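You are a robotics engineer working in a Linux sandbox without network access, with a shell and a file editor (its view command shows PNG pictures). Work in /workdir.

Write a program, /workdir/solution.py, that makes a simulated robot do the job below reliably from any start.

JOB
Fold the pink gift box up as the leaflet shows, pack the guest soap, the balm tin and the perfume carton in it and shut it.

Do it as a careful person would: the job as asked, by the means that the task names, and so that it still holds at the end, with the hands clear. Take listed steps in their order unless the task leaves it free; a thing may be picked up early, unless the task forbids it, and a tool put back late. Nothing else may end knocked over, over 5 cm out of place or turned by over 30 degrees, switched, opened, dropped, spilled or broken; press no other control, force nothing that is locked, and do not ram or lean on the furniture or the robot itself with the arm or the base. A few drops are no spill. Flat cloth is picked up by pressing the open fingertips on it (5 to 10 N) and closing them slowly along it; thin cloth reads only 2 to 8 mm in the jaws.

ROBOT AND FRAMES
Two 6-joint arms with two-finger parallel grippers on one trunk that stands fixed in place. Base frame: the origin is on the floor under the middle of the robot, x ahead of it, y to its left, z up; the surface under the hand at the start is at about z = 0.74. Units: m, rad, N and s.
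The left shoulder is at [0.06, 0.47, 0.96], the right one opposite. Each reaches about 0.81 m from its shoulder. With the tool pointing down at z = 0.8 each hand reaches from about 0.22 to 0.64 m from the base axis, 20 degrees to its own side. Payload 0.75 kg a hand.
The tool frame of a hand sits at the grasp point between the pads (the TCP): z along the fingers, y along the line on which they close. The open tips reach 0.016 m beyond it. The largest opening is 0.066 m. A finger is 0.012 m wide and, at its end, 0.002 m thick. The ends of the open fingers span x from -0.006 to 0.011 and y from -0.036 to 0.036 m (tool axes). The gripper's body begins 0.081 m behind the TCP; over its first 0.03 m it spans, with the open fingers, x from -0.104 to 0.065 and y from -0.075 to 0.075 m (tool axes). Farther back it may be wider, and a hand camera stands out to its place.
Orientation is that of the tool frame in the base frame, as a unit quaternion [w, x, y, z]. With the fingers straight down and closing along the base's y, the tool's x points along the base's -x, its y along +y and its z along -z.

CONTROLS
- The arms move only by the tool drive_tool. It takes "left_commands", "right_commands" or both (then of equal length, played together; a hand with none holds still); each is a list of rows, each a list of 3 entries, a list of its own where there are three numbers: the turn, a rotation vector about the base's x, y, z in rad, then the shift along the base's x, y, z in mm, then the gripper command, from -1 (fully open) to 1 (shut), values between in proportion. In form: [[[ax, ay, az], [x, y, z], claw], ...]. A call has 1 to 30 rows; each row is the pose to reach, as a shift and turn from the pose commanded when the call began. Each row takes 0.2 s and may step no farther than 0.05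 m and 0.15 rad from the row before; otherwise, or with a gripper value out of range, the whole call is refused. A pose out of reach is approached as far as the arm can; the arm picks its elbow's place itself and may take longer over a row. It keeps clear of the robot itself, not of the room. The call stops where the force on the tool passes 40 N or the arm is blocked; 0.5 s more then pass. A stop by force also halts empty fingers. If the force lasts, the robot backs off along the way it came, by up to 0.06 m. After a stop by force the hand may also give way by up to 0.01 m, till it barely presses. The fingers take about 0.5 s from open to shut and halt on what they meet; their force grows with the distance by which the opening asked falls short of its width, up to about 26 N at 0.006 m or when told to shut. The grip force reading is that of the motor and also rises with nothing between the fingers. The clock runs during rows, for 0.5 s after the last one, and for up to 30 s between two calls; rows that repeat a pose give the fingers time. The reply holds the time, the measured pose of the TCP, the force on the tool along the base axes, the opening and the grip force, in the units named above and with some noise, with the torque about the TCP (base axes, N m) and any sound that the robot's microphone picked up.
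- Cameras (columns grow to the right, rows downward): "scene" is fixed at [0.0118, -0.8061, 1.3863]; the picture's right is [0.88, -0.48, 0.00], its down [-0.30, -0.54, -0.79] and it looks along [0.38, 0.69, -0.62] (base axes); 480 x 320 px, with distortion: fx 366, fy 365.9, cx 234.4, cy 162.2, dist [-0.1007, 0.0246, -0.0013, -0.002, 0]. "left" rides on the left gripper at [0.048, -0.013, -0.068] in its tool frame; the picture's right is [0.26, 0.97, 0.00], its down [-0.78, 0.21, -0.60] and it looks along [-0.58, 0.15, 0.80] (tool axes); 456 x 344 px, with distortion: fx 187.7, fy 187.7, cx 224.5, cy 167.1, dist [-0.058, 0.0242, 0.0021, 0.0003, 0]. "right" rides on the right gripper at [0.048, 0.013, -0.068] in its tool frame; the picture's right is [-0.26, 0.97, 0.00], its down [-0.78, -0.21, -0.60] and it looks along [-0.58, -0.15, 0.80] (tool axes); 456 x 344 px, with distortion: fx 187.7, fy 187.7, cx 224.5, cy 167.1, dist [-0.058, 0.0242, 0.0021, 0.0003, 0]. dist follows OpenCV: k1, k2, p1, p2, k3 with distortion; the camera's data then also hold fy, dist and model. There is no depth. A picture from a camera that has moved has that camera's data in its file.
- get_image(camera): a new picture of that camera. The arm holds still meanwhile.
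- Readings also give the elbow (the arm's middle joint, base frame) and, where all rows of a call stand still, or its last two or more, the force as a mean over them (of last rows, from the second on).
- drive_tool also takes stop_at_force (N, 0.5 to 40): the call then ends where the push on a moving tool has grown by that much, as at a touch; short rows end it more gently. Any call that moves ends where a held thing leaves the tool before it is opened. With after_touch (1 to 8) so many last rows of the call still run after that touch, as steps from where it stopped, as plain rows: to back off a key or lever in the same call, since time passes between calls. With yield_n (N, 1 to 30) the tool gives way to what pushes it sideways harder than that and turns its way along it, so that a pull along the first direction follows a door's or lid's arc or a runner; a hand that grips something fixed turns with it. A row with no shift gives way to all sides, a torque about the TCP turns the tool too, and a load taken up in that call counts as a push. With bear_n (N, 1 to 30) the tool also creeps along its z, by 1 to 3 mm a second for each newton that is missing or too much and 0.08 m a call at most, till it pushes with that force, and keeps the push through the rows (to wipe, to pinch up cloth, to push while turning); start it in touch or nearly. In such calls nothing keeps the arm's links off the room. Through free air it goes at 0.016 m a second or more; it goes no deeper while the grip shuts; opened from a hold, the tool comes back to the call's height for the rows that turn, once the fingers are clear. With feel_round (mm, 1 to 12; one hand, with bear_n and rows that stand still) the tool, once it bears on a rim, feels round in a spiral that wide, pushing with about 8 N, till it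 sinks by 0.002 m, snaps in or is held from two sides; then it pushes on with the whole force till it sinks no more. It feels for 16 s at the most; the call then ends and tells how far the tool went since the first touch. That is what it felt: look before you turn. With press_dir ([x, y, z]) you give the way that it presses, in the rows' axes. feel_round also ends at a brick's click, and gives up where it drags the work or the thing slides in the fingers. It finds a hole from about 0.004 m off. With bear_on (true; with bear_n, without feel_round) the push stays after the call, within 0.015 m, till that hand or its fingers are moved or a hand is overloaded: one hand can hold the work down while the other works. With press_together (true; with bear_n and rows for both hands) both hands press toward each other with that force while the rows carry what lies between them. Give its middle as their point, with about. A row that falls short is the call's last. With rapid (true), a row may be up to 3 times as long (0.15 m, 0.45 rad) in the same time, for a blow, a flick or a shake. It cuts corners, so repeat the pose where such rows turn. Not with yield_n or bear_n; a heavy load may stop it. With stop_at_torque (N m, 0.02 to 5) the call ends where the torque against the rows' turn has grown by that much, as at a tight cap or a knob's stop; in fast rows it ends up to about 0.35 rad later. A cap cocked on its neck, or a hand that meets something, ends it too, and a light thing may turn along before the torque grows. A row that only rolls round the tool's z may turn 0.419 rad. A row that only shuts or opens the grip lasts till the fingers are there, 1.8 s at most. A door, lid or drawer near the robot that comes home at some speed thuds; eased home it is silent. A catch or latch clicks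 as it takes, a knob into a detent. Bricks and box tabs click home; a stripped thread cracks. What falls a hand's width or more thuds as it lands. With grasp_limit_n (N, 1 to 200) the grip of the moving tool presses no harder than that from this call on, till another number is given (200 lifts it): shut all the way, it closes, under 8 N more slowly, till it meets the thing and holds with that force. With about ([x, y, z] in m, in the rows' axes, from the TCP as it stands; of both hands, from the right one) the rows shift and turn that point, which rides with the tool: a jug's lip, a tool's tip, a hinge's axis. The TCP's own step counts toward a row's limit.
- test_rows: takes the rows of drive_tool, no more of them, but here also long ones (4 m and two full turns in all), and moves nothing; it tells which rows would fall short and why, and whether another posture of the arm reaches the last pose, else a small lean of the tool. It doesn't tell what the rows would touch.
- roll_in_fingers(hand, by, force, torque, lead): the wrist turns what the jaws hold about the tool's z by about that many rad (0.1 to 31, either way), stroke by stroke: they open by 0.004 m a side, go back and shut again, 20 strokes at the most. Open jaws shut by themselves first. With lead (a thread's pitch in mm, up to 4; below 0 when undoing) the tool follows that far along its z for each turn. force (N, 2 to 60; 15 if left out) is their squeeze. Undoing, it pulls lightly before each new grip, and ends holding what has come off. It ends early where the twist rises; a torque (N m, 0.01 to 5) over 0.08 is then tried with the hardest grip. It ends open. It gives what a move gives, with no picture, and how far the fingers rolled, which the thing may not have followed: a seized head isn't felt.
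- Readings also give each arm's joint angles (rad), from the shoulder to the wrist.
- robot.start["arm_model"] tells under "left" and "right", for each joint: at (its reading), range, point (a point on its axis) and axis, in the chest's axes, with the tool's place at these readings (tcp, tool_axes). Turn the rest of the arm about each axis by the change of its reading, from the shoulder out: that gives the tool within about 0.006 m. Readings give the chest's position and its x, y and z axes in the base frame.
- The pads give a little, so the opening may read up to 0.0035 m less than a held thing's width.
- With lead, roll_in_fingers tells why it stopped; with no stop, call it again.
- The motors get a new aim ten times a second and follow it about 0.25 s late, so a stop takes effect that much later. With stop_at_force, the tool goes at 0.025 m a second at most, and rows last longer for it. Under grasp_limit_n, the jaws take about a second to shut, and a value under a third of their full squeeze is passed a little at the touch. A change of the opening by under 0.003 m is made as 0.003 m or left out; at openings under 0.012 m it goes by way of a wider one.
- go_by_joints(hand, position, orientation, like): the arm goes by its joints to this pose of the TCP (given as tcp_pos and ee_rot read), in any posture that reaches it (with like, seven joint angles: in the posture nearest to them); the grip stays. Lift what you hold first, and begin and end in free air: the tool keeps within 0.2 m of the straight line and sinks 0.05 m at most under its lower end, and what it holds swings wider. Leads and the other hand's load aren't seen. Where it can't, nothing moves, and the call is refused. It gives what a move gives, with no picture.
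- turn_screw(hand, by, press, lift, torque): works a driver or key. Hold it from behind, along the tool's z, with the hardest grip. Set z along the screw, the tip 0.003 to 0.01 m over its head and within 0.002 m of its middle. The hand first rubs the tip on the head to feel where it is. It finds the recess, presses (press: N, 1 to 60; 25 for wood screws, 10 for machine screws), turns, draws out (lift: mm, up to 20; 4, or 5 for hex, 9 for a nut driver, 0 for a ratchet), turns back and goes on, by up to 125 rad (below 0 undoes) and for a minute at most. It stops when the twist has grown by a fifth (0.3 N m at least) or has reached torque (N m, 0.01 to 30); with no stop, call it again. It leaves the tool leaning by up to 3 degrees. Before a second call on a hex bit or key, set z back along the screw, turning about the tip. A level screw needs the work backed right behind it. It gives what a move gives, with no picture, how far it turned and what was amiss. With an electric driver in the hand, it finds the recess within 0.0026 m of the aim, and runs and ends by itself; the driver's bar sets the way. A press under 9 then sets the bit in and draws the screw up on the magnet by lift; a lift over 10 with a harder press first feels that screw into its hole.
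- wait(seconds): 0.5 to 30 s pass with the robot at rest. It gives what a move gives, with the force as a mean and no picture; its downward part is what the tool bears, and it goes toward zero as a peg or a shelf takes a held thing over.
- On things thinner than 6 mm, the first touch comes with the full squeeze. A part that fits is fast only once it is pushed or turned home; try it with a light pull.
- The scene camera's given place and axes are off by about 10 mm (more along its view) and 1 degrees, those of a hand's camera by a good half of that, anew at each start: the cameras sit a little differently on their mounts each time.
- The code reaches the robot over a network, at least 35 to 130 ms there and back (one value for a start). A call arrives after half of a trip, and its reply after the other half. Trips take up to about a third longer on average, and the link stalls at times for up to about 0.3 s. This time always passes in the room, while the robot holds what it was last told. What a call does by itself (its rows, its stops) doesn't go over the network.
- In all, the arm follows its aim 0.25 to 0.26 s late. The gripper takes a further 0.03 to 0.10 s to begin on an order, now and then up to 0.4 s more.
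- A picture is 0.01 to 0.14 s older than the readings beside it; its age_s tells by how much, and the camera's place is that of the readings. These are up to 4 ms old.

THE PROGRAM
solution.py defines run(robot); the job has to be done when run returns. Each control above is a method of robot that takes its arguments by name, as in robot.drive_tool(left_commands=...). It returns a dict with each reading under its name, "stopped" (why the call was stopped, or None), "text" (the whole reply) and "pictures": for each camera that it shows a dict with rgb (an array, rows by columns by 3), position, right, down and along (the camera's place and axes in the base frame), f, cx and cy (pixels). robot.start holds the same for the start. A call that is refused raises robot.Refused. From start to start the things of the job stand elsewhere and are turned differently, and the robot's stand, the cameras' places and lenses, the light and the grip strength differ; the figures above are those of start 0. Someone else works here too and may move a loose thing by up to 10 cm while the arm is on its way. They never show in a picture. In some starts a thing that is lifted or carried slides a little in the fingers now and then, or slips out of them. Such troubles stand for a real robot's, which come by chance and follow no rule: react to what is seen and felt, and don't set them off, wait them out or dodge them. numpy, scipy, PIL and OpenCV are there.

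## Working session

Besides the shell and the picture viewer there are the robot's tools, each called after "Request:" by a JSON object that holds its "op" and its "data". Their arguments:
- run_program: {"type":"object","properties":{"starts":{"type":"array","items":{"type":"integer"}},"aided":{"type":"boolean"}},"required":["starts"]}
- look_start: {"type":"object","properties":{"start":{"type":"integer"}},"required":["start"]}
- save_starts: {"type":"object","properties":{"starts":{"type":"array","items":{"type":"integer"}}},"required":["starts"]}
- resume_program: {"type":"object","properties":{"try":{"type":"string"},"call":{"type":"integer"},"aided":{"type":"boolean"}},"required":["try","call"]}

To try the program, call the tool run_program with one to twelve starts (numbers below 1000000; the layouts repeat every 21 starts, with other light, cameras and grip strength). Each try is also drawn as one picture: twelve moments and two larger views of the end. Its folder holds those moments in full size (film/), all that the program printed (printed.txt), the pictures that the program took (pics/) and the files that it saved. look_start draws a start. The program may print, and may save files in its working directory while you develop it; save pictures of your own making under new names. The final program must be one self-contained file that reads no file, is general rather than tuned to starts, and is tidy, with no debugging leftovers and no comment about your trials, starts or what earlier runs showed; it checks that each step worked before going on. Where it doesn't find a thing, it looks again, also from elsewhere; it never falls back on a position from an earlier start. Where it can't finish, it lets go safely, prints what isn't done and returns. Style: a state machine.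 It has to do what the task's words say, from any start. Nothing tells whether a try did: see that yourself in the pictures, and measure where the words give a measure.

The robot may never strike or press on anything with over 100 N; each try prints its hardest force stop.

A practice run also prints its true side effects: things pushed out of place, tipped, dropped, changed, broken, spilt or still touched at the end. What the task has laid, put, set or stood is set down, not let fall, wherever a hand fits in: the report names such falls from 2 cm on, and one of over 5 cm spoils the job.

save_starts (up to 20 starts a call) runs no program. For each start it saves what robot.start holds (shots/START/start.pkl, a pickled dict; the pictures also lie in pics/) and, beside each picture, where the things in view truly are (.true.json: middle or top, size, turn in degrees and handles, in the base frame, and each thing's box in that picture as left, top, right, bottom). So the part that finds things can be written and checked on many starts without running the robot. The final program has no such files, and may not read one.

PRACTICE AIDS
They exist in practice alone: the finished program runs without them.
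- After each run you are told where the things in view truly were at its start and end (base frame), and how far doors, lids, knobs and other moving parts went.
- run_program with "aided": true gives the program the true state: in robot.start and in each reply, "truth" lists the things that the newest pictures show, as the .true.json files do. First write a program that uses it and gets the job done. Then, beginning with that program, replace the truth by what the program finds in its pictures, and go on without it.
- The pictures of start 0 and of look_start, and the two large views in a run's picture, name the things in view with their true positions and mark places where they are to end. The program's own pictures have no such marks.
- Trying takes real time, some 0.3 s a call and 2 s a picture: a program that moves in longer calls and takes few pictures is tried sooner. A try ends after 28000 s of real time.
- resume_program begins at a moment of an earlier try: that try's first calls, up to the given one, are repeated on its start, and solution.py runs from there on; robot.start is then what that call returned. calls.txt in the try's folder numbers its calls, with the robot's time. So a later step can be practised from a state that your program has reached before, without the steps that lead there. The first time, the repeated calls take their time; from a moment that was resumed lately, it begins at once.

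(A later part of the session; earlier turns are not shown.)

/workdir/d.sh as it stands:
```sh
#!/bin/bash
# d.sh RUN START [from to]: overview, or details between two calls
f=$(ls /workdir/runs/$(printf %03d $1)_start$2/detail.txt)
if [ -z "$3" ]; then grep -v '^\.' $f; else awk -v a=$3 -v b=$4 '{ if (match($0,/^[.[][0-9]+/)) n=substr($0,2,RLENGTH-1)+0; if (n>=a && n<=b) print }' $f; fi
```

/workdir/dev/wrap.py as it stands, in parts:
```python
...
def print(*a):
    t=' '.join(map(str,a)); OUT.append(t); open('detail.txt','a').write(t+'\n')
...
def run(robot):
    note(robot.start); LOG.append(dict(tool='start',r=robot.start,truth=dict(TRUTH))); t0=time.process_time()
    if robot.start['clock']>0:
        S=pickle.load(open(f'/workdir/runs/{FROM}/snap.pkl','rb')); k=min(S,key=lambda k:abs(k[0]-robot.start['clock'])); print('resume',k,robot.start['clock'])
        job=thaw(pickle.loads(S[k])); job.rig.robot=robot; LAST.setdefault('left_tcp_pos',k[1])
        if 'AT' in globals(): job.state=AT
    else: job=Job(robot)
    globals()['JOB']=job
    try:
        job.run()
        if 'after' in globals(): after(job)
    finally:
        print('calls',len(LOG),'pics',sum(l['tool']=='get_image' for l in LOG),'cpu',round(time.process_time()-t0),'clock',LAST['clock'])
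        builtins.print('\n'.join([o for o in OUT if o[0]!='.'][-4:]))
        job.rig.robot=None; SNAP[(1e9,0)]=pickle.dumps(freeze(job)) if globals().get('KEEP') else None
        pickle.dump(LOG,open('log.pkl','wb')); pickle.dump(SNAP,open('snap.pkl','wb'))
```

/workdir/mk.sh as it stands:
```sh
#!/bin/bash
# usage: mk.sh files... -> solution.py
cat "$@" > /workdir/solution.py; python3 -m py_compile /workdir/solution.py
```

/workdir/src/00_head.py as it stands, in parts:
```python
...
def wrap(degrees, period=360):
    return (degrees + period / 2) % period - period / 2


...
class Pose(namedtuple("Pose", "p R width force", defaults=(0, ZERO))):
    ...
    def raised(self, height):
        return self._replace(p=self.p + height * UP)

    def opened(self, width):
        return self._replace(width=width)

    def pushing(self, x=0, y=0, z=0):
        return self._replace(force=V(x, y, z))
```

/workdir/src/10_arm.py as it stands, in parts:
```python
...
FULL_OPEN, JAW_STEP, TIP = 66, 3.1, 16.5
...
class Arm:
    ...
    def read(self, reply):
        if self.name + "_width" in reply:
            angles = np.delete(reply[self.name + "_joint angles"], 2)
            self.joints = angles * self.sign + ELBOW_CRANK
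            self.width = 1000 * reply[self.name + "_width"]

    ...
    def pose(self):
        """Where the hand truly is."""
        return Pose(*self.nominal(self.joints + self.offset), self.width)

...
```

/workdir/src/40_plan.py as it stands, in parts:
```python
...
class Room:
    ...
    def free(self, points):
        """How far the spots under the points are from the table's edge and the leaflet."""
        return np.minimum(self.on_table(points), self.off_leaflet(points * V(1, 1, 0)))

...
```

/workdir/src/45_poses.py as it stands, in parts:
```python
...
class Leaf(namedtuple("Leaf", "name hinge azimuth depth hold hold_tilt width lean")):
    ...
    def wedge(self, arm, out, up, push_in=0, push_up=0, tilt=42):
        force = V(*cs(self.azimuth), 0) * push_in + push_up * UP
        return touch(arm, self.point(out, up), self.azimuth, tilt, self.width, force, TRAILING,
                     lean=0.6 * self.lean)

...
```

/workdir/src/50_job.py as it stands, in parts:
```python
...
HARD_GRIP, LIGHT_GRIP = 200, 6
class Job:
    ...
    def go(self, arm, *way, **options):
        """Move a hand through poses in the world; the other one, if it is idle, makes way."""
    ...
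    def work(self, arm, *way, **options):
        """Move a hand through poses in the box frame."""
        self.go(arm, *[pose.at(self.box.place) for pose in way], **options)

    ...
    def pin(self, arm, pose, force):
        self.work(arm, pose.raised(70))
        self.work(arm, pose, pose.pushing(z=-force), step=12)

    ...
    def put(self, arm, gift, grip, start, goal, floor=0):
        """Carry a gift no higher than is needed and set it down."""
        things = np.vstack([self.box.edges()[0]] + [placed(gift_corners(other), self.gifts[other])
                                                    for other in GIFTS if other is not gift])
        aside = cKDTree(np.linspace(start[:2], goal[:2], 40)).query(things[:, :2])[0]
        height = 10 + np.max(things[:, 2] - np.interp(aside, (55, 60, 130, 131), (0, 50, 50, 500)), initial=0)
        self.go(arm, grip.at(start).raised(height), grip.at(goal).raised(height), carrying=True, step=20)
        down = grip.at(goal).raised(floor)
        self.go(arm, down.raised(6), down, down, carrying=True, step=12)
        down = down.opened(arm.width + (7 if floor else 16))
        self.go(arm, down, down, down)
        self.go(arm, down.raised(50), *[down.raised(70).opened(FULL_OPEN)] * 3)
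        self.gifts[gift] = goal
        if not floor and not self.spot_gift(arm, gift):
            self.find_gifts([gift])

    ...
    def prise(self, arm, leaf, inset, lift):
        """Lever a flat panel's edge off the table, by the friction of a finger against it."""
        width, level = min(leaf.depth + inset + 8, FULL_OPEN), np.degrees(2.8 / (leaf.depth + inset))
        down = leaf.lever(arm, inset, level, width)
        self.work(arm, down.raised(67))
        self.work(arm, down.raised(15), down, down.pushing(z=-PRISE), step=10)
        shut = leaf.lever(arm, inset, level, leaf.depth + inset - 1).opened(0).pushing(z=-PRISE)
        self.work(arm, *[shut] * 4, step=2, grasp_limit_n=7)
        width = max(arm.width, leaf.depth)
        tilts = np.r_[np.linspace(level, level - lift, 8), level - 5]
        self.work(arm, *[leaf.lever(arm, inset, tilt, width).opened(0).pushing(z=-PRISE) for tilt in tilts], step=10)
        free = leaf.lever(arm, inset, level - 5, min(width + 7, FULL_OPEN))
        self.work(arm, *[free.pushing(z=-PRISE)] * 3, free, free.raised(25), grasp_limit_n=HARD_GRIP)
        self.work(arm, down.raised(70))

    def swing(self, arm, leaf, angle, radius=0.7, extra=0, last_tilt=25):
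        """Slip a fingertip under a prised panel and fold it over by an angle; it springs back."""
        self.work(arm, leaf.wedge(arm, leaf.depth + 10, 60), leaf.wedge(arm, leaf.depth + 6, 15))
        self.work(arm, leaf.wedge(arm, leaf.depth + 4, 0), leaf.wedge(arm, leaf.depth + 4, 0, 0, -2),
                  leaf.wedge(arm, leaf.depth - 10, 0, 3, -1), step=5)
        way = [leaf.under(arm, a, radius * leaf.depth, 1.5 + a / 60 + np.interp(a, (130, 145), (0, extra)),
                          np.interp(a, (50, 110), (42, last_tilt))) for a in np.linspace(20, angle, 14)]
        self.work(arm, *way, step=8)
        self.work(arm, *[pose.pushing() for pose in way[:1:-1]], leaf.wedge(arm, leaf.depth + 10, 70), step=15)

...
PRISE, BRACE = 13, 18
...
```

```bash
cd /workdir && ./d.sh 46 7 93 125; cat dev/ops.py
```

```text
[95] 152.9 sides
.95 prise:1483 r[109.4 1.2 69.1] e[0.3 -1.3 0.8] w57.0 |
.96 prise:1484 r[110.6 2. 1.8] e[1.5 -0.5 0.5] w55.0 |
.97 prise:1486 r[106.1 2.4 2.1] e[1.5 -0.1 0.6] w44.5 |
.98 prise:1489 r[106.1 2.6 4. ] e[2.4 0.1 0.3] w44.5 | @=(374,8,-96) s+=5
.99 prise:1491 r[107. 4.6 28.8] e[-0.3 2.1 0. ] w51.5 | @=(384,42,-98)
.100 prise:1492 r[110. 2.8 70.5] e[0.9 0.3 -0.8] w55.5 |
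.101 prise:1483 r[105.6 3.2 69. ] e[0.5 0.7 0.6] w63.5 |
.102 prise:1484 r[105.9 2. 1.6] e[0.8 -0.5 0.3] w63.5 | @=(385,42,-98) s+=2
.103 prise:1486 r[92.3 0.2 2.6] e[-8.3 -2.3 1. ] w19.5 | @=(382,33,-98) tilt=1
.104 prise:1489 r[92.5 -1.5 3.8] e[-1.6 -4. 0. ] w0.0 | @=(377,23,-97)
.105 prise:1491 r[97.3 5.2 29.3] e[-0.3 2.7 0.4] w48.8 | @=(386,40,-98) tilt=0 s+=4
.106 prise:1492 r[106.7 3.1 70.8] e[1.6 0.6 -0.6] w63.8 |
.107 look:1272 r[129.1 -62.6 174.9] e[0.4 0.6 1.7] w63.8 l[-57.6 -82.9 173.4] e[0.1 0.3 0.8] w65.8 |
  LOOK err[-7.7  0.9 -0.4] mis 0.001 s+ 4/4 |
[110] 191.5 sides
.110 prise:1483 r[108.2 2.9 68.6] e[-0.9 0.4 0.3] w55.8 |
.111 prise:1484 r[110. 0.1 2.8] e[0.9 -2.4 1.5] w56.5 |
.112 prise:1486 r[104.4 0.6 2.4] e[-0.2 -1.9 0.8] w43.2 | @=(387,41,-98)
.113 prise:1489 r[104.6 1.1 4.1] e[1.5 -1.4 0.5] w43.0 | @=(387,42,-98) s+=9
.114 prise:1491 r[105.7 4.9 27.4] e[-0.9 2.4 -1.3] w50.0 | @=(399,80,-102) s+=5
.115 prise:1492 r[109.7 2.5 69. ] e[0.6 -0. -2.3] w55.0 |
.116 prise:1483 r[105. 3. 68.8] e[-0.1 0.5 0.4] w63.0 |
.117 prise:1484 r[105.7 2.2 1.8] e[0.6 -0.3 0.5] w63.0 | tilt=2 s+=3
.118 prise:1486 r[92. -0.3 2.6] e[-8.6 -2.8 1. ] w12.5 | @=(395,69,-102)
.118 prise:1489 r[92. -0.3 2.6] e[-8.6 -2.8 1. ] w12.5 |
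calls 119 pics 41 cpu 6 clock 221.1
HAND={1:'right',-1:'left'}
UP=V(0,0,1)
def cs(a): return np.cos(np.radians(a)),np.sin(np.radians(a))
class Ops:
    def __init__(o,g): o.g=g; o.look(); o.quiet=False
    def look(o): o.c,o.B,o.yaw=o.g.box()
    def W(o,s,p,ori,w=0,F=(0,0,0),fin=0):
        """p tip in box mm; ori=(az,tilt,roll,lat) in box frame, roll mirrored by hand; fin +1 leading, -1 trailing finger"""
        az,t,r,lat=(*ori,0)[:4]; R=o.B@aim(az,t,r*s)@Ry(lat)
        tip=V(2.5-5*np.sign(lat),s*fin*(w/2+1),16.5)/1000; o.tip=tip
        return (o.c+o.B@V(*p)/1000-R@tip,R,claw(w),o.B@V(*F))
    def go(o,s,way,step=0.02,tag=None,**k):
        r=o.g.go(step=step,**{HAND[s]:way},**k)
        if tag and not o.quiet: o.g.show(tag,HAND[s],tip=o.tip,frame=(o.c,o.B,0))
        if not r and 'held thing' in (o.g.last['stopped'] or ''): return o.go(s,way[-1] if isinstance(way,list) else way,step,tag,**k)
        if not r: raise SystemExit
    def tipat(o,s):
        p,R=o.g.arm[HAND[s]].pose(); return (o.B.T@(p+R@o.tip-o.c))*1000
    def up(o,s,dz):
        p,R=o.g.arm[HAND[s]].goal(); o.go(s,[(p,R),(p+V(0,0,dz/1000),R)])
    def away(o,s):
        p,R=o.g.arm[HAND[s]].goal(); o.go(s,[(p,R),(V(p[0],p[1],max(p[2],0.84)),R),(V(0.33,-s*0.25,0.87),aim(90*s,15,90*s))],0.03); o.look()
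    def hold(o,s,p,az,tilt=30,f=25):
        ori=(az,tilt,90); W=lambda z,f=0:o.W(s,(*p,z),ori,F=(0,0,-f))
        o.go(s,W(75)); o.go(s,[W(4),W(4,f)],0.012)
    def drag(o,c,yaw):
        o.look(); c0=o.c.copy(); y0=o.yaw; way={}
        for s in(1,-1):
            R=aim(75*s,25,90*s); P=lambda t:c0+(c-c0)*t+Rz(y0+(yaw-y0)*t)@V(s*0.075,0,0.004)-R@V(0,0,0.016)
            o.g.go(**{HAND[s]:(P(0)+V(0,0,0.03),R,1)})
            way[HAND[s]]=[(P(0),R,1),(P(0),R,1,V(0,0,-7))]+[(P(t),R,1,V(0,0,-7)+4.5*unit(P(t)-P(t-0.01))) for t in np.linspace(0,1,11)]+[(P(1),R,1,V(0,0,-7)),(P(1),R,1),(P(1)+V(0,0,0.05),R,1)]
        o.g.go(step=0.01,**way); o.g.show('drag'); o.look()
    def prise(o,s,h,az,depth,lat=0,stages=((6,22),(14,26)),S=8,N=20):
        d=V(*cs(az),0)
        for k,(inset,lift) in enumerate(stages):
            w=min(depth+inset+8,66); A=lambda z,t,w,n=0:o.W(s,V(*h,z)+inset*d,(az,t,90,lat),w,(0,0,-n),1)
            shut=lambda x:(x[0],x[1],1,x[3]); t0=np.degrees(2.8/(depth+inset))
            o.go(s,[A(70,t0,w),A(20,t0,w)][k>0:]); o.go(s,[A(3,t0,w),A(3,t0,w,N)],0.008)
            x=shut(A(3,t0,depth+inset-1,N)); o.go(s,[x]*4,0.002,'shut',opt=dict(grasp_limit_n=S))
            w1=max(o.g.arm[HAND[s]].w*1000,depth)
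            o.go(s,[shut(A(3,t,w1,N)) for t in np.linspace(t0,t0-lift,8)],0.01,'lift')
            o.go(s,[shut(A(3,t0-5,w1,N))]); w=min(66,w1+7); o.go(s,[A(3,t0-5,w,N)]*3+[A(3,t0-5,w),A(25,t0,w)],opt=dict(grasp_limit_n=200)); o.look()
        o.g.show('prised'); o.go(s,[A(70,t0,w),o.W(s,V(*h,70)-(depth+10)*d,(az,42,90),60,fin=-1)])
    def rim(o,s,h,az,depth,am,w=60,te=25,lat=0,ex=0,rr=0.7):
        d=-V(*cs(az),0); W=lambda r,z,fr=0,fz=0,t=42:o.W(s,V(*h,z)+r*d,(az,t,90,lat),w,fr*d+fz*UP,-1)
        def arc(a,f):
            c,n=cs(a); r=depth*rr; return W(r*c+2*n,1.5+r*n-2*c,-f*n,f*c,np.interp(a,[0,50,110],[42,42,te]))
        o.go(s,[W(depth+6,15)]); o.go(s,[W(depth+4,0),W(depth+4,0,0,-2),W(depth-10,0,-3,-1)],0.005,'push')
        way=[arc(a,1.5+a/60+np.interp(a,[130,145],[0,ex])) for a in np.linspace(20,am,14)]
        o.go(s,way,0.008); o.g.show('to%d'%am,HAND[s],tip=o.tip,frame=(o.c,o.B,0))
        o.go(s,[x[:3] for x in way[::-1]][:-2]+[W(depth+10,70)],0.015); o.g.show('off')
    def ear(o,s,sx,e,al,bm):
        def W(b,w,al=80,rho=22,r=41):
            c,n=cs(al); u=V(c,0,n); nn=V(-n,0,c)
            cb,sb=cs(b); d=V(0,e,0)*cb+nn*sb
            return o.W(s,V(sx,1,1)*(V(86.5,e*53.3,1.5)+rho*u+r*d),(90+90*sx,min(90-al,12),s*sx*e*(90-b)),w)
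        o.go(s,[W(0,30,al,65),W(0,30,al)]); o.go(s,[W(0,0,al)]*3+[W(0,0)],tag='pinch',opt=dict(grasp_limit_n=20))
        o.go(s,[W(b,0) for b in np.linspace(0,bm,10)],0.012,'ear%d'%bm)
        br=0.57*(bm-15)
        o.go(s,[W(b,0) for b in np.linspace(bm,br,5)])
        o.go(s,[W(br,24)]*3+[W(br,24,rho=70)],opt=dict(grasp_limit_n=200)); o.g.show('off'); o.look()
    def carry(o,s,sx,al,c,yaw):
        cc,n=cs(al); W=lambda rho,w,dz=0:o.W(s,V(sx*(86.5+rho*cc),20,1.5+rho*n+dz),(90+90*sx,6,90),w)
        o.go(s,[W(70,30),W(22,30)]); o.go(s,[W(22,0)]*3,tag='pinch'); way=[]; c0=o.c;y0=o.yaw
        for t in np.linspace(0,1,12): o.c=c0+(c-c0)*t; o.B=Rz(y0+(yaw-y0)*t); way.append(W(22,0,3))
        o.go(s,way+[W(22,0)],tag='carry'); o.go(s,[W(22,30)]*3+[W(70,30)]); o.g.show('carried'); o.look()
    def settle(o,s,w,n=2,tol=1.5,gain=0.8,tag=None):
        a=o.g.arm[HAND[s]]
        for k in range(n):
            if np.linalg.norm(a.pose()[0]-a.goal()[0])<tol/1000: break
            a.qi=a.qi+gain*(a.qd-a.q); o.go(s,[w])
        if tag and not o.quiet: o.g.show(tag,HAND[s],tip=o.tip,frame=(o.c,o.B,0))
    def brace(o,s,sx,z,w,f=0):
        R=o.B@Ry(-sx*6)@aim(-90,27,0); o.tip=V(5,0,16.5)/1000; o.tip[1]=-np.sign(R[:,1]@o.B[:,0])*sx*(w/2+1)/1000
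        return (o.c+o.B@V(sx*44,14,z)/1000-R@o.tip,R,claw(w),V(0,0,-f))
    def land(o,s,sx): o.go(s,[o.brace(s,sx,75,66)]); o.go(s,[o.brace(s,sx,4,66),o.brace(s,sx,4,66,25)],0.012,'land')
    def draw(o,s,sx): o.go(s,[o.brace(s,sx,4,w,25) for w in np.linspace(66,39,8)]+[o.brace(s,sx,4,39,25)],tag='draw')
    def leave(o,s,sx): o.go(s,[o.brace(s,sx,4,39),o.brace(s,sx,7,44),o.brace(s,sx,8,52),o.brace(s,sx,8,60),o.brace(s,sx,75,60)],tag='let')
    def roll(o,s,r=29):
        def push(a,f): c,n=cs(a); N=V(0,n,c); return o.W(s,V(0,-56.5-r*c,1.5+r*n)-2.5*N,(90,np.interp(a,[20,80],[50,58]),90),64,f*N,-1)
        def fold(ph,za,cl,F,L=24):
            c,n=cs(ph); c1,n1=cs(min(ph,0)); A=V(0,-59,za); B=V(0,-56.5+6.7*c1+L*c+(2+cl)*n,42.8-6.7*n1-L*n+(2+cl)*c); d=B-A
            return o.W(s,A,(90,max(np.degrees(np.arctan2(d[2],d[1])),0),90),np.linalg.norm(d)-2,F,-1)
        def nip(a,w,L=32,f=0,b=76):
            c,n=cs(a); c2,n2=cs(a+b); return o.W(s,V(-40,-56.5-41.3*c-L*c2,1.5+41.3*n+L*n2),(90,90-a*0.8-b,90),w,f*V(0,n,c))
        o.hold(-s,(25,36),-90,44)
        o.go(s,[nip(0,30,70),nip(0,30)]); o.go(s,[nip(0,0)]*4+[nip(a,0,f=3) for a in(10,20,30,38)],0.01,'nip')
        o.go(s,[nip(14,0)]+[nip(14,30)]*3+[nip(14,30,60),o.W(s,(0,-150,45),(90,50,90),64,fin=-1),o.W(s,(0,-135,10),(90,50,90),64,fin=-1)],tag='back')
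        o.up(-s,70); o.look(); o.land(-s,1)
        o.go(s,[o.W(s,(0,-115,2),(90,50,90),64,fin=-1),o.W(s,(0,-100,2),(90,50,90),64,fin=-1),o.W(s,(0,-88,3),(90,50,90),64,(0,2,0),fin=-1),push(22,3),push(40,4),push(55,4.5)],0.008,'p55'); o.draw(-s,1)
        o.go(s,[push(60,4.5),push(75,5),push(88,6.5)],0.008,'p88')
        if o.g.truth['front wall']['now']<70 and type(o.g.r).__name__!='Fake': return
        o.go(s,[fold(-22,30,10,(0,5.5,0),20)]*2,0.005,'over'); o.go(s,[fold(-22,30,0,(0,4,-12),20)]*2,0.005,'press')
        o.leave(-s,1); o.land(-s,-1); o.go(s,[fold(-22,30,8,(0,5.5,0),20)]*2,0.005,'ease'); o.draw(-s,-1)
        o.go(s,[fold(-12,30,0,(0,4,-3)),fold(5,28,0,(0,1,-10))],0.005,'f5'); o.leave(-s,-1); o.away(-s); o.tuck(s)
    def tuck(o,s):
        def fold(ph,za,cl,F,L=24):
            c,n=cs(ph); c1,n1=cs(min(ph,0)); A=V(0,-59,za); B=V(0,-56.5+6.7*c1+L*c+(2+cl)*n,42.8-6.7*n1-L*n+(2+cl)*c); d=B-A
            return o.W(s,A,(90,max(np.degrees(np.arctan2(d[2],d[1])),0),90),np.linalg.norm(d)-2,F,-1)
        for ph,za,f in ((22,24,11),(40,21,12),(60,20,12),(75,18,12)): o.go(s,[fold(ph,za,0,(0,0,-f))]*2,0.004,tag='f%d'%ph)
        o.go(s,[o.W(s,(0,-50,13),(90,0,90),0)]*5,tag='pinch'); o.go(s,[o.W(s,(0,-50,12),(90,0,90),0,(0,0,-6))]*2,tag='seat')
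        o.go(s,[o.W(s,(0,-50,13),(90,0,90),30)]*3+[o.W(s,(0,-50,90),(90,0,90),30)],tag='open'); o.look()
    def lidpt(o,b,l,L,out=2.5):
        c,n=cs(b); c2,n2=cs(b+l); N=V(0,-n2,c2); return V(0,56.5+41*c+L*c2,1.5+41*n+L*n2)-out*N,N
    def back(o,s):
        def wall(a,w,z=24,f=0): c,n=cs(a); return o.W(-s,(0,-58+5*c-z*n,5*n+z*c),(90,3+a,90),w,(0,0,-f))
        def push(a,L=45): p,N=o.lidpt(a,8,L); return o.W(s,p,(-90,np.interp(a,[0,30],[50,55]),90),0,1.5*N)
        o.go(-s,[wall(0,34,75),wall(0,34)]); o.go(-s,[wall(0,0)]*4+[wall(8,0),wall(16,0)],0.005,'tilt')
        o.go(s,[o.W(s,(0,250,50),(-90,50,90),0),o.W(s,(0,230,12),(-90,50,90),0),o.W(s,(0,170,14),(-90,50,90),0)],tag='under')
        o.go(-s,[wall(8,0),wall(0,0),wall(0,0,f=10)],0.005,'down')
        o.go(s,[push(15,75),push(30,60)]+[push(a) for a in(45,60,75,90)],0.012,'bw90')
        o.go(s,[push(a)[:3] for a in(75,60,45,25)]+[o.W(s,(0,230,60),(-90,50,90),0)],tag='off')
        o.go(-s,[wall(0,0)]+[wall(0,34)]*3+[wall(0,34,75)],tag='open')
    def span(o,s,A,B,F=(0,0,0)):
        d=B-A; return o.W(s,A,(90*s,np.degrees(np.arctan2(d[2],s*d[1])),90),np.hypot(d[1],d[2])-2,F,-1)
    def shut(o,s):
        def lead(b,l,t,w=62,f=2,L=56): p,N=o.lidpt(b,l,L); return o.W(s,p,(-90,t,90),w,f*V(0,N[1],max(N[2],0)),1)
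        P=lambda y,z,F=(0,0,0):o.W(-s,(0,y,z),(90,68,0),30,F)
        Q=lambda p,F=(0,0,0):o.W(-s,p,(90,60,90),0,F)
        def flap(l,fl,f=0,out=2.5,r=19): c,n=cs(90+l+fl); N=V(0,-n,c); return Q(o.lidpt(90,l,103.2,0)[0]+r*V(0,c,n)-out*N,f*N)
        def both(a,b,tag,step=0.004): o.g.go(step=step,**{HAND[s]:a,HAND[-s]:b}); strad(70); print('   ',o.tipat(s).round(1),end=''); Q((0,0,0)); o.g.show(tag,'right',tip=o.tip,frame=(o.c,o.B,0))
        def strad(l,F=(0,0,0)): return o.span(s,V(x,59.5,np.interp(l,[65,90],[32,20])),o.lidpt(90,l,L)[0]+V(x,0,0),F)
        T=lambda n:o.g.truth.get(n,{}).get('now') or 60
        o.go(-s,[P(-41,75)]); o.go(-s,[P(-41,48),P(-41,48,(0,0,-16))],0.01,'hold')
        o.go(s,[lead(20,0,55,0,0)]); o.go(s,[lead(45,3,55,30,1),lead(60,5,55,46,1.4),lead(75,6,58,56,1.4),lead(90,8,60,62,1.6),lead(90,25,60),lead(90,50,46)],0.008,'l48')
        o.go(s,[lead(90,51,46,f=0)],tag='set')
        o.go(-s,[P(-41,48),P(-43,52),P(-80,53),Q((0,-95,80))],0.01,'let')
        for k in range(2):
            o.look(); lead(90,50,46,o.g.arm[HAND[s]].w*1000); x,y,z=o.tipat(s); L=np.hypot(y-56.5,z-42.5); print('L',L)
            if k==0: o.go(s,[strad(64)]*2,0.005,'l64')
        o.g.pic('right'); o.g.pic('left'); o.g.pic('scene')
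        l=T('lid')+T('back wall')-90 if type(o.g.r).__name__!='Fake' else 64
        o.go(-s,[flap(l,62,0,10),flap(l,62)],0.005,'touch')
        both([strad(64,(0,-f,0)) for f in(0,0,1,2,3)],[flap(l,78,4),flap(l,95,5),flap(l,112,5)],'flap')
        both([strad(64+(79-l)*t,(0,-3,-t)) for t in np.linspace(0,1,9)],[flap(a,112,5) for a in np.linspace(l,77,9)],'in',0.1)
        both([strad(84,(0,-3,-5))]*2+[strad(86,(0,-1,-5)),strad(88,(0,0,-5))],[Q((0,-48,47),(0,3,0)),Q((0,-56,50)),Q((0,-70,58))],'let')
        o.go(-s,[Q((0,-110,80))]); o.go(s,[strad(90,(0,0,-6))],0.005,'press')
        o.go(s,[strad(90,(0,0,0)),strad(82,(0,0,0))],0.002,'ease')
        o.up(s,90); o.g.show('free'); o.away(s); o.away(-s); o.g.r.wait(seconds=20); o.g.pic('scene'); o.g.show('end')
```

```bash
cd /workdir && cat dev/rig.py; ls runs | tail -30; ls runs/046_start7 runs/046_start7/film
```

```text
IX=[0,1,3,4,5,6]
LAG=np.array([[-3,-33,-16,-4,-5,-4],[3,-4.5,0,5,4,4]])/1000
KP=V(50,280,280,60,120,25)
class Arm:
    def __init__(s,name,st):
        s.name=name; s.kin=Kin(st['arm_model'][name],V(0,0,0.96)); s.off=np.zeros(6)
        s.read(st); s.cmd=(np.array(st[name+'_tcp_pos']),R_of(st[name+'_ee_rot'])); s.qd=s.q.copy(); s.lag=np.zeros(6); s.qf=np.zeros(6); s.push=np.zeros(3); s.qi=np.zeros(6)
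        s.g=float(np.clip(1-2*s.w/0.066,-1,1))
    def read(s,r):
        if s.name+'_tcp_pos' not in r: return
        q=np.array(r[s.name+'_joint angles'])[IX]; s.q=q
        s.w=r[s.name+'_width']; s.F=np.array(r.get(s.name+'_mean force',r[s.name+'_wrist_force'])); s.meas=(np.array(r[s.name+'_tcp_pos']),R_of(r[s.name+'_ee_rot']))
    def pose(s): return s.kin.fk(s.q+s.off)[:2]
    def goal(s): return s.kin.fk(s.qd+s.off)[:2]
    def plan(s,way,step,turn):
        p0,R0=s.goal(); g=s.g; q=s.qd+s.off; out=[]; F0=s.push
        for w in way:
            g0=g
            p=p0 if w[0] is None else np.asarray(w[0],float); R=R0 if w[1] is None else w[1]; g=w[2] if len(w)>2 and w[2] is not None else g; F=np.asarray(w[3],float) if len(w)>3 else np.zeros(3)
            rv=rvec(R@R0.T); n=int(max(np.linalg.norm(p-p0)/step,np.linalg.norm(rv)/turn,np.linalg.norm(F-F0)/4))+1
            for k in range(1,n+1):
                q,e=s.kin.ik(p0+(p-p0)*k/n,rot(rv*k/n)@R0,q)
                if e>2e-3: raise Exception(f'{s.name} unreachable {p} {e} {q}')
                Fk=F0+(F-F0)*k/n; _,Rk,J,_=s.kin.fk(q)
                if len(w)<4 or not F.any(): s.qi=s.qi*(n-k)/(n-k+1)
                out.append((q-s.off,g0+(g-g0)*k/n,Fk,s.qi+J.T@np.r_[Fk,np.cross(Rk[:,2]*0.016,Fk)]/KP))
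            p0,R0,F0=p,R,F
        return out
def balls(a,q,g):
    p,R,_,P=a.kin.fk(q+a.off); w=(1-g)*16.5; k=13 if a.name=='right' else -13
    B=np.array([(0,y,-80,28) for y in(-48,-24,0,24,48)]+[(-5,0,-115,38),(0,0,-160,35),(0,0,-200,42),(-88,0,-110,32),(-50,0,-118,15),(50,k,-72,15)]+[(x,s*(w+y),z,r) for s in(1,-1) for x,y,z,r in((5,7,-15,12),(7,10,-42,19))])/1000
    return np.vstack([B[:,:3]@R.T+p,P[3]]),np.r_[B[:,3],0.04]
class Rig:
    def __init__(s,robot):
        s.r=robot; s.last=robot.start; s.log=[]; s.truth={}
        s.arm={h:Arm(h,robot.start) for h in('left','right')}; s.L=s.arm['left']; s.R=s.arm['right']
        s.note(robot.start,'start')
    def note(s,r,what,**k):
        s.last={**s.last,**r}
        for a in s.arm.values(): a.read(r)
        for x in r:
            if 'sound' in x or 'heard' in x: print('  SOUND',x,r[x])
        for t in r.get('truth') or []: s.truth[t['name'].replace('pink gift box ','')]=t
        s.log.append(dict(what=what,r=r,q={h:a.q.copy() for h,a in s.arm.items()},qd={h:a.qd.copy() for h,a in s.arm.items()},qc={h:a.qd+a.qf+a.lag for h,a in s.arm.items()},w={h:a.w for h,a in s.arm.items()},truth=dict(s.truth),**k))
    def save(s): pickle.dump(s.log,open('log.pkl','wb'))
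    def pic(s,c):
        r=s.r.get_image(camera=c); s.note(r,'pic'); return r['pictures'][c]
    def jump(s,h,p,R,like=None):
        a=s.arm[h]; q,e=a.kin.ik(p,R,a.q if like is None else like); assert e<1e-3
        q=q-a.off; p,R=a.kin.fk(q)[:2]
        r=s.r.go_by_joints(hand=h,position=p.tolist(),orientation=q_of(R),like=np.insert(q,2,0).tolist()); a.cmd=(p,R); a.qd=q; a.lag=np.zeros(6); a.qf=np.zeros(6); a.push=np.zeros(3); s.note(r,'jump')
    def send(s,rows,opt={}):
        n=max(len(v) for v in rows.values())
        for h in rows: rows[h]+=[rows[h][-1]]*(n-len(rows[h]))
        cl=[]
        for i in range(n):
            (A,ra),(B,rb)=[balls(a,*(rows[h][i][:2] if h in rows else (a.qd,a.g))) for h,a in s.arm.items()]
            X=np.vstack([A,B]); r=np.r_[ra,rb]
            cl.append([(np.linalg.norm(A[:,None]-B,axis=2)-ra[:,None]-rb).min(),(np.hypot(np.maximum(X[:,0]-.177,0),np.maximum(X[:,2]-.833,0))-r).min(),(X[:,2]-r)[r>.0125].min()-.74])
        cl=np.min(cl,0)*1000; wr=min(abs(x[0][4]) for v in rows.values() for x in v); dq=max(np.abs(np.diff([s.arm[h].qd]+[x[0] for x in v],axis=0)).max() for h,v in rows.items())
        if (cl<[8,15,10]).any() or dq>.35: print('  CLEAR hand/platform/table',cl.round(),'wrist',round(wr,2),'dq',round(dq,2),[f.name+str(f.lineno) for f in __import__('traceback').extract_stack()[-5:-3]])
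        for i in range(0,n,30):
            kw={}
            for h,v in rows.items():
                a=s.arm[h]; p0,R0=a.cmd; kw[h+'_commands']=[]
                for j,(q,g,F,qf) in enumerate(v[i:i+30],i):
                    g=v[-1][1] if j==n-1 else v[j-1][1] if j and abs(v[j-1][1]-a.g)>0.095 and not 0<abs(v[j-1][1]-v[-1][1])<0.095 else a.g
                    d=q+qf-a.qd-a.qf; a.qf=qf; a.push=F; a.lag=np.where(d>3e-4,LAG[1],np.where(d<-3e-4,LAG[0],a.lag)); a.qd=q; a.g=g
                    p,R=a.kin.fk(q+qf+a.lag)[:2]; a.cmd=(p,R)
                    kw[h+'_commands'].append([rvec(R@R0.T).tolist(),((p-p0)*1000).tolist(),float(g)])
            r=s.r.drive_tool(**kw,**opt); s.note(r,'go',opt=opt)
            bad=[k for k in r if 'out of reach' in k]
            if r['stopped'] and 'held thing' in r['stopped']:
                k=i+int(r['stopped'].split()[3])-1; print('  slip at',k,'of',n)
                for h,v in rows.items():
                    a=s.arm[h]; a.qd,_,a.push,a.qf=v[k]; q=a.qd+a.qf+a.lag; a.cmd=a.kin.fk(q)[:2]
                    s.note(s.r.go_by_joints(hand=h,position=a.cmd[0].tolist(),orientation=q_of(a.cmd[1]),like=np.insert(q,2,0).tolist()),'sync')
                return s.send({h:v[k:] for h,v in rows.items()},opt)
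            if r['stopped'] or bad:
                print('  !!',(r['stopped'] or '')[:90],[(k[:5],r[k]) for k in bad])
                for h in s.arm:
                    a=s.arm[h]
                    if r['stopped'] and (h in rows or 'force' in r['stopped']) or any(k.startswith(h) for k in bad): a.cmd=a.meas; a.qd=a.q.copy(); a.lag=np.zeros(6); a.qf=np.zeros(6); a.push=np.zeros(3)
                return False
        return True
    def go(s,step=0.028,turn=0.1,opt={},**ways):
        return s.send({h:s.arm[h].plan(w if isinstance(w,list) else [w],step,turn) for h,w in ways.items()},opt)
    def show(s,tag,*hs,tip=V(0,0,0.016),frame=None):
        c,B,_=frame or s.box(); o=f'{tag:7s}'; s.log[-1]['tag']=tag
        for h in hs:
            a=s.arm[h]; p,R=a.pose(); pd,Rd=a.goal(); f=lambda v:' '.join(f'{x:.1f}' for x in v)
            o+=f" {h[0]} tip[{f(B.T@(p+R@tip-c)*1000)}] err[{f(B.T@(p+R@tip-pd-Rd@tip)*1000)}] F[{f(B.T@a.F)}] w{a.w*1000:.1f}"
        print(o,'|',s.angles())
    def angles(s):
        ab=lambda n:''.join(w[0] for w in n.split()).upper() if ' ' in n else n
        b=s.truth['pink gift box']
        return f"({b['centre'][0]*1000:.0f},{b['centre'][1]*1000:.0f},{b['centre'][2]*1000-740:.0f}) {b['yaw']:.0f} t{b.get('tilt')} "+' '.join(f"{ab(n)}={t['now']:.0f}" for n,t in sorted(s.truth.items()) if 'now' in t and s.changed(n,round(t['now'])))
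    seen={}
    def changed(s,n,v):
        c=s.seen.get(n,0)!=v; s.seen[n]=v; return c
    def box(s):
        b=s.truth['pink gift box']; return V(b['centre'][0],b['centre'][1],0.74),Rz(b['yaw']),b['yaw']
def setup(g,st):
    for h,v in pickle.load(open(f'/workdir/cal{st}.pkl','rb')).items(): g.arm[h].off=v[0]; g.arm[h].mount=v[1:]
    g.jump('left',V(0.25,0.36,1.02),aim(-30,10)); g.jump('right',V(0.25,-0.36,1.02),aim(30,10)); g.pic('scene')
def claw(w): return 1-2*w/66.
def ST(g):
    c=g.truth['pink gift box']['centre']; return {335:4,314:13,358:7}[round(c[0]*1000)]
def resume(robot,name):
    L=pickle.load(open(f'/workdir/runs/{name}/log.pkl','rb')); st=robot.start
    l=[x for x in L if x['r'].get('clock')==st['clock']][-1]; g=Rig.__new__(Rig); g.r=robot; g.last=st; g.log=[L[0]]; g.truth=l['truth']
    g.arm={h:Arm(h,L[0]['r']) for h in('left','right')}
    for h,a in g.arm.items():
        v=pickle.load(open(f"/workdir/cal{name.split('start')[1]}.pkl",'rb'))[h]; a.off=v[0]; a.mount=v[1:]; a.read(st); a.qd=l['qd'][h]; a.cmd=a.kin.fk(l['qc'][h])[:2]; a.lag=l['qc'][h]-a.qd; a.g=float(np.clip(1-2*a.w/0.066,-1,1))
    return g
018_start13
018_start7
019_start7
020_start7
021_start7
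022_start7
023_start7
024_start7
025_start7
026_start7
027_start7
028_start7
029_start7
030_start7
031_start7
032_start7
033_start7
034_start7
035_start7
036_start7
037_start7
038_start7
039_start7
040_start7
041_start7
042_start7
043_start7
044_start0
045_start7
046_start7
runs/046_start7:
calls.txt
detail.txt
film
film.png
log.pkl
pics
printed.txt
snap.pkl
solution.py

runs/046_start7/film:
00_0s.png
01_14s.png
02_25s.png
03_43s.png
04_66s.png
05_86s.png
06_100s.png
07_119s.png
08_143s.png
09_176s.png
10_197s.png
11_221s.png
```

```bash
cd /workdir && python3 - <<'E'
import re
s=open('src/50_job.py').read()
s=s.replace("""        self.work(arm, *[free.pushing(z=-PRISE)] * 3, free, free.raised(25), grasp_limit_n=HARD_GRIP)
        self.work(arm, down.raised(70))""","""        self.work(arm, *[free.pushing(z=-PRISE)] * 3, free, free.raised(25))
        self.work(arm, down.raised(70), grasp_limit_n=HARD_GRIP)""")
open('src/50_job.py','w').write(s)
s=open('dev/wrap.py').read()
s=s.replace("""        if 'after' in globals(): after(job)
""","""        if 'after' in globals(): after(job)
    except Exception as e:
        print('EXC',repr(e),[f'{f.name}:{f.lineno}' for f in traceback.extract_tb(e.__traceback__)][-6:])
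""")
open('dev/wrap.py','w').write(s)
E
cat > dev/x1.py <<'E'
STOP='hook'
FROM='046_start7'
E
./mk.sh src/*.py dev/wrap.py dev/x1.py; sed -n 90,100p runs/046_start7/calls.txt
```

```text
90 145.0 s get_image
91 148.6 s drive_tool
92 152.9 s drive_tool
93 152.9 s get_image
94 153.0 s get_image
95 155.6 s drive_tool
96 158.6 s drive_tool
97 165.2 s drive_tool
98 167.9 s drive_tool
99 170.5 s drive_tool
100 171.9 s drive_tool
```

Request:
{"op": "resume_program", "data": {"try": "046_start7", "call": 94, "aided": true}}

```text
start 7: the program ran to its end; ended at 200 s after 19 calls; force stops 1, the hardest at 40 N; side effects: gb box is still touched; gb box right side is still touched; picture: runs/047_start7/film.png
truly, at the start (base frame, m): pink gift box middle [0.358, -0.003, 0.741], turned -103.0 degrees; guest soap middle [0.497, 0.285, 0.749], turned 79.0 degrees; pink gift box inside top [0.36, -0.003, 0.743], turned -103.0 degrees; balm tin middle [0.397, 0.256, 0.749], turned 164.0 degrees; perfume carton middle [0.477, -0.241, 0.75], turned -8.0 degrees; pink gift box right side middle [0.335, -0.108, 0.741], turned to 0.0 degrees (shut 90.0, open 0.0); pink gift box right back ear middle [0.41, -0.124, 0.741], turned to 0.0 degrees (shut 90.0, open 0.0); pink gift box right front ear middle [0.258, -0.09, 0.741], turned to -0.0 degrees (shut 90.0, open 0.0); pink gift box back wall middle [0.434, -0.02, 0.741], turned to -0.0 degrees (shut 90.0, open 0.0); pink gift box front wall middle [0.283, 0.014, 0.741], turned to -0.0 degrees (shut 90.0, open 0.0); pink gift box wall top middle [0.26, 0.019, 0.741], turned to -0.0 degrees (shut 90.0, open 0.0); pink gift box right lid wing middle [0.485, -0.13, 0.741], turned to 0.0 degrees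 (shut 90.0, open 0.0); pink gift box inner wall middle [0.237, 0.024, 0.741], turned to 0.0 degrees (shut 90.0, open 0.0); pink gift box lid middle [0.504, -0.035, 0.741], turned to -0.0 degrees (shut 90.0, open 0.0); pink gift box left side middle [0.382, 0.102, 0.741], turned to 0.0 degrees (shut 90.0, open 0.0); pink gift box left back ear middle [0.456, 0.085, 0.741], turned to 0.0 degrees (shut 90.0, open 0.0)
truly, at the end (base frame, m): pink gift box middle [0.379, 0.01, 0.741], turned -95.0 degrees; guest soap middle [0.497, 0.285, 0.749], turned 79.0 degrees; pink gift box inside top [0.381, 0.009, 0.743], turned -95.0 degrees; balm tin middle [0.567, 0.379, 0.749], turned -141.0 degrees; perfume carton middle [0.503, -0.301, 0.75], turned -90.0 degrees; pink gift box right side middle [0.37, -0.097, 0.741], turned to -0.0 degrees (shut 90.0, open 0.0); pink gift box left side middle [0.389, 0.116, 0.742], turned to 0.0 degrees (shut 90.0, open 0.0); pink gift box right back ear middle [0.446, -0.104, 0.742], turned to 0.3 degrees (shut 90.0, open 0.0); pink gift box right front ear middle [0.291, -0.09, 0.742], turned to 0.3 degrees (shut 90.0, open 0.0); pink gift box left back ear middle [0.465, 0.109, 0.742], turned to 0.0 degrees (shut 90.0, open 0.0); pink gift box left front ear middle [0.31, 0.123, 0.742], turned to 0.0 degrees (shut 90.0, open 0.0); pink gift box back wall middle [0.456, 0.003, 0.742], turned to 0.0 degrees (shut 90.0, open 0.0); pink gift box front wall middle [0.302, 0.016, 0.742], turned to 0.0 degrees (shut 90.0, open 0.0); pink gift box wall top middle [0.278, 0.018, 0.742], turned to -0.0 degrees (shut 90.0, open 0.0); pink gift box inner wall middle [0.255, 0.02, 0.742], turned to -0.0 degrees (shut 90.0, open 0.0); pink gift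 box right lid wing middle [0.522, -0.1, 0.742], turned to 0.0 degrees (shut 90.0, open 0.0)
truly, parts that move: pink gift box right side turns from 90 (shut) to 0 (open) degrees: 0 at the start, 0 to 11.4 on the way, -0 at the end; pink gift box right back ear turns from 90 (shut) to 0 (open) degrees: 0 at the start, 0 to 0.3 on the way, 0.3 at the end; pink gift box right front ear turns from 90 (shut) to 0 (open) degrees: -0 at the start, -0 to 0.3 on the way, 0.3 at the end; pink gift box back wall turns from 90 (shut) to 0 (open) degrees: -0 at the start, -0 to -0 on the way, 0 at the end; pink gift box front wall turns from 90 (shut) to 0 (open) degrees: -0 at the start, -0 to -0 on the way, 0 at the end; pink gift box wall top turns from 90 (shut) to 0 (open) degrees: -0 at the start, -0 to -0 on the way, -0 at the end; pink gift box right lid wing turns from 90 (shut) to 0 (open) degrees: 0 at the start, 0 to 0 on the way, 0 at the end; pink gift box inner wall turns from 90 (shut) to 0 (open) degrees: 0 at the start, 0 to 0 on the way, -0 at the end
[16] 191.2 sides
   STOP stopped in row 8 (right hand): the force on the tool passed its limit at 40 N (the readings are from after the ['swing:1497', 'work:1246', 'go:1242', 'move:1791']
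EXC Trouble('stopped in row 8 (right hand): the force on the tool passed its limit at 40 N (the readings are from after the stop); the commanded pose is now the measured one') ['swing:1497', 'work:1246', 'go:1242', 'move:1791', 'move:296', 'send:321']
calls 20 pics 2 cpu 0 clock 200.5
```

```bash
cd /workdir && ./d.sh 47 7 0 125
```

```text
resume (152.9, (0.3204, 0.1073, 0.9264)) 153.0
[1] 153.0 sides
.1 prise:1483 r[110.1 1.3 69. ] e[1. -1.2 0.7] w57.0 | @=(373,7,-96)
.2 prise:1484 r[110.9 2.6 2.1] e[1.8 0.1 0.8] w54.8 |
.3 prise:1486 r[106.5 2.1 2.1] e[1.9 -0.4 0.6] w44.2 | @=(373,8,-96)
.4 prise:1489 r[106.1 3.1 4. ] e[2.5 0.6 0.3] w44.0 | @=(374,8,-96) s+=5
.5 prise:1491 r[106.3 2.8 28.8] e[-0.8 0.3 0. ] w51.0 | @=(374,10,-96)
.6 prise:1492 r[109.7 2.2 70. ] e[0.6 -0.3 -1.3] w55.0 |
.7 prise:1483 r[106.1 2.8 69.1] e[1. 0.3 0.8] w63.0 |
.8 prise:1484 r[105.9 2.4 2.4] e[0.8 -0.1 1. ] w63.0 |
.9 prise:1486 r[100.8 2.5 1.5] e[0.2 0. -0.1] w51.7 | @=(374,9,-96)
.10 prise:1489 r[100.5 2.4 4.9] e[1.1 -0.1 0.9] w49.5 | @=(374,10,-96) s+=11
.11 prise:1491 r[101.4 3.9 30.4] e[-1.4 1.4 1.3] w58.5 | @=(375,12,-96)
.12 prise:1492 r[105.8 2.5 69.9] e[0.7 0. -1.4] w63.5 |
.13 look:1272 r[129.8 -62.2 174.9] e[1. 1. 1.7] w63.5 l[-57.7 -82.9 173.3] e[0. 0.3 0.7] w65.8 |
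  LOOK err[-7.5  0.  -0. ] mis 0.001 s+ 11/11 |
[16] 191.2 sides
.16 pin:1263 l[-43.2 3.5 73.4] e[-1.2 1. -0.6] w42.8 |
.17 pin:1264 l[-45.3 4.4 3. ] e[-3.3 1.9 -1. ] w0.0 | @=(376,6,-96)
.18 swing:1496 r[110.4 4.4 37.4] e[-0.3 1.9 1.6] w59.5 |
   STOP stopped in row 8 (right hand): the force on the tool passed its limit at 40 N (the readings are from after the ['swing:1497', 'work:1246', 'go:1242', 'move:1791']
.19 swing:1497 r[107.3 10.1 23.8] e[-0. 0. 0.] w59.2 | @=(379,10,-95) s+=0
EXC Trouble('stopped in row 8 (right hand): the force on the tool passed its limit at 40 N (the readings are from after the stop); the commanded pose is now the measured one') ['swing:1497', 'work:1246', 'go:1242', 'move:1791', 'move:296', 'send:321']
calls 20 pics 2 cpu 0 clock 200.5
```

```bash
cd /workdir && python3 - <<'E'
s=open('src/50_job.py').read()
s=s.replace("""        self.work(arm, pose.raised(70))
        self.work(arm, pose, pose.pushing(z=-force), step=12)""","""        self.work(arm, *[pose.raised(70)] * 2, grasp_limit_n=HARD_GRIP)
        self.work(arm, pose, pose.pushing(z=-force), step=12)""")
s=s.replace("""        self.go(arm, down.raised(50), *[down.raised(70).opened(FULL_OPEN)] * 3)
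""","""        self.go(arm, down.raised(50), *[down.raised(70).opened(FULL_OPEN)] * 3, grasp_limit_n=HARD_GRIP)
""")
s=s.replace("""        self.work(arm, leaf.wedge(arm, leaf.depth + 10, 60), leaf.wedge(arm, leaf.depth + 6, 15))
        self.work(arm, leaf.wedge(arm, leaf.depth + 4, 0), leaf.wedge(arm, leaf.depth + 4, 0, 0, -2),
                  leaf.wedge(arm, leaf.depth - 10, 0, 3, -1), step=5)""","""        self.work(arm, leaf.wedge(arm, leaf.depth + 14, 60), leaf.wedge(arm, leaf.depth + 12, 15))
        self.work(arm, leaf.wedge(arm, leaf.depth + 10, 1), leaf.wedge(arm, leaf.depth + 4, 0, 0, -2),
                  leaf.wedge(arm, leaf.depth - 10, 0, 3, -1), step=5)""")
open('src/50_job.py','w').write(s)
E
./mk.sh src/*.py dev/wrap.py dev/x1.py
```

```text
(no output)
```

Request:
{"op": "resume_program", "data": {"try": "046_start7", "call": 94, "aided": true}}

```text
start 7: the program ran to its end; ended at 446 s after 108 calls; force stops 0; side effects: none; picture: runs/048_start7/film.png
truly, at the start (base frame, m): pink gift box middle [0.358, -0.003, 0.741], turned -103.0 degrees; guest soap middle [0.497, 0.285, 0.749], turned 79.0 degrees; pink gift box inside top [0.36, -0.003, 0.743], turned -103.0 degrees; balm tin middle [0.397, 0.256, 0.749], turned 164.0 degrees; perfume carton middle [0.477, -0.241, 0.75], turned -8.0 degrees; pink gift box right side middle [0.335, -0.108, 0.741], turned to 0.0 degrees (shut 90.0, open 0.0); pink gift box right back ear middle [0.41, -0.124, 0.741], turned to 0.0 degrees (shut 90.0, open 0.0); pink gift box right front ear middle [0.258, -0.09, 0.741], turned to -0.0 degrees (shut 90.0, open 0.0); pink gift box back wall middle [0.434, -0.02, 0.741], turned to -0.0 degrees (shut 90.0, open 0.0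); pink gift box front wall middle [0.283, 0.014, 0.741], turned to -0.0 degrees (shut 90.0, open 0.0); pink gift box wall top middle [0.26, 0.019, 0.741], turned to -0.0 degrees (shut 90.0, open 0.0); pink gift box right lid wing middle [0.485, -0.13, 0.741], turned to 0.0 degrees (shut 90.0, open 0.0); pink gift box inner wall middle [0.237, 0.024, 0.741], turned to 0.0 degrees (shut 90.0, open 0.0); pink gift box lid middle [0.504, -0.035, 0.741], turned to -0.0 degrees (shut 90.0, open 0.0); pink gift box left side middle [0.382, 0.102, 0.741], turned to 0.0 degrees (shut 90.0, open 0.0); pink gift box left back ear middle [0.456, 0.085, 0.741], turned to 0.0 degrees (shut 90.0, open 0.0)
truly, at the end (base frame, m): pink gift box middle [0.383, 0.0, 0.742], turned -101.0 degrees; guest soap middle [0.497, 0.285, 0.749], turned 79.0 degrees; pink gift box inside top [0.385, -0.001, 0.743], turned -101.0 degrees; balm tin middle [0.567, 0.379, 0.749], turned -141.0 degrees; perfume carton middle [0.503, -0.301, 0.75], turned -90.0 degrees; pink gift box left front ear middle [0.323, 0.106, 0.761], turned to -0.7 degrees (shut 90.0, open 0.0); pink gift box right front ear middle [0.309, -0.064, 0.772], turned to 72.2 degrees (shut 90.0, open 0.0); pink gift box right side middle [0.365, -0.096, 0.759], turned to 59.0 degrees (shut 90.0, open 0.0); pink gift box wall top middle [0.284, 0.019, 0.742], turned to 0.0 degrees (shut 90.0, open 0.0); pink gift box front wall middle [0.307, 0.014, 0.742], turned to 0.3 degrees (shut 90.0, open 0.0); pink gift box inner wall middle [0.261, 0.023, 0.742], turned to 0.0 degrees (shut 90.0, open 0.0); pink gift box left side middle [0.401, 0.091, 0.761], turned to 70.4 degrees (shut 90.0, open 0.0); pink gift box right back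 ear middle [0.44, -0.11, 0.759], turned to -1.0 degrees (shut 90.0, open 0.0); pink gift box left back ear middle [0.476, 0.077, 0.761], turned to -0.7 degrees (shut 90.0, open 0.0); pink gift box back wall middle [0.459, -0.015, 0.741], turned to -0.0 degrees (shut 90.0, open 0.0); pink gift box right lid wing middle [0.514, -0.124, 0.742], turned to 0.0 degrees (shut 90.0, open 0.0)
truly, parts that move: pink gift box right side turns from 90 (shut) to 0 (open) degrees: 0 at the start, 0 to 137.8 on the way, 59 at the end; pink gift box right back ear turns from 90 (shut) to 0 (open) degrees: 0 at the start, -4.7 to 0 on the way, -1 at the end; pink gift box right front ear turns from 90 (shut) to 0 (open) degrees: -0 at the start, -4.7 to 143.1 on the way, 72.2 at the end; pink gift box back wall turns from 90 (shut) to 0 (open) degrees: -0 at the start, -0.2 to 0.4 on the way, -0 at the end; pink gift box front wall turns from 90 (shut) to 0 (open) degrees: -0 at the start, -0 to 0.3 on the way, 0.3 at the end; pink gift box wall top turns from 90 (shut) to 0 (open) degrees: -0 at the start, -0 to -0 on the way, 0 at the end; pink gift box right lid wing turns from 90 (shut) to 0 (open) degrees: 0 at the start, 0 to 0 on the way, 0 at the end; pink gift box inner wall turns from 90 (shut) to 0 (open) degrees: 0 at the start, 0 to 0 on the way, 0 at the end
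  LOOK err[-6.7 -0.6 -0. ] mis 0.001 s+ 63/59 fe+ 77/72 be+ 57/-1 |
[109] 445.5 ears
EXC GiveUp('6 tries failed at: folding the ears') ['run:1818', 'run:1216', 'step:1762', 'step:1219', 'ears:1529', 'attempt:1224']
calls 109 pics 20 cpu 2 clock 445.5
```

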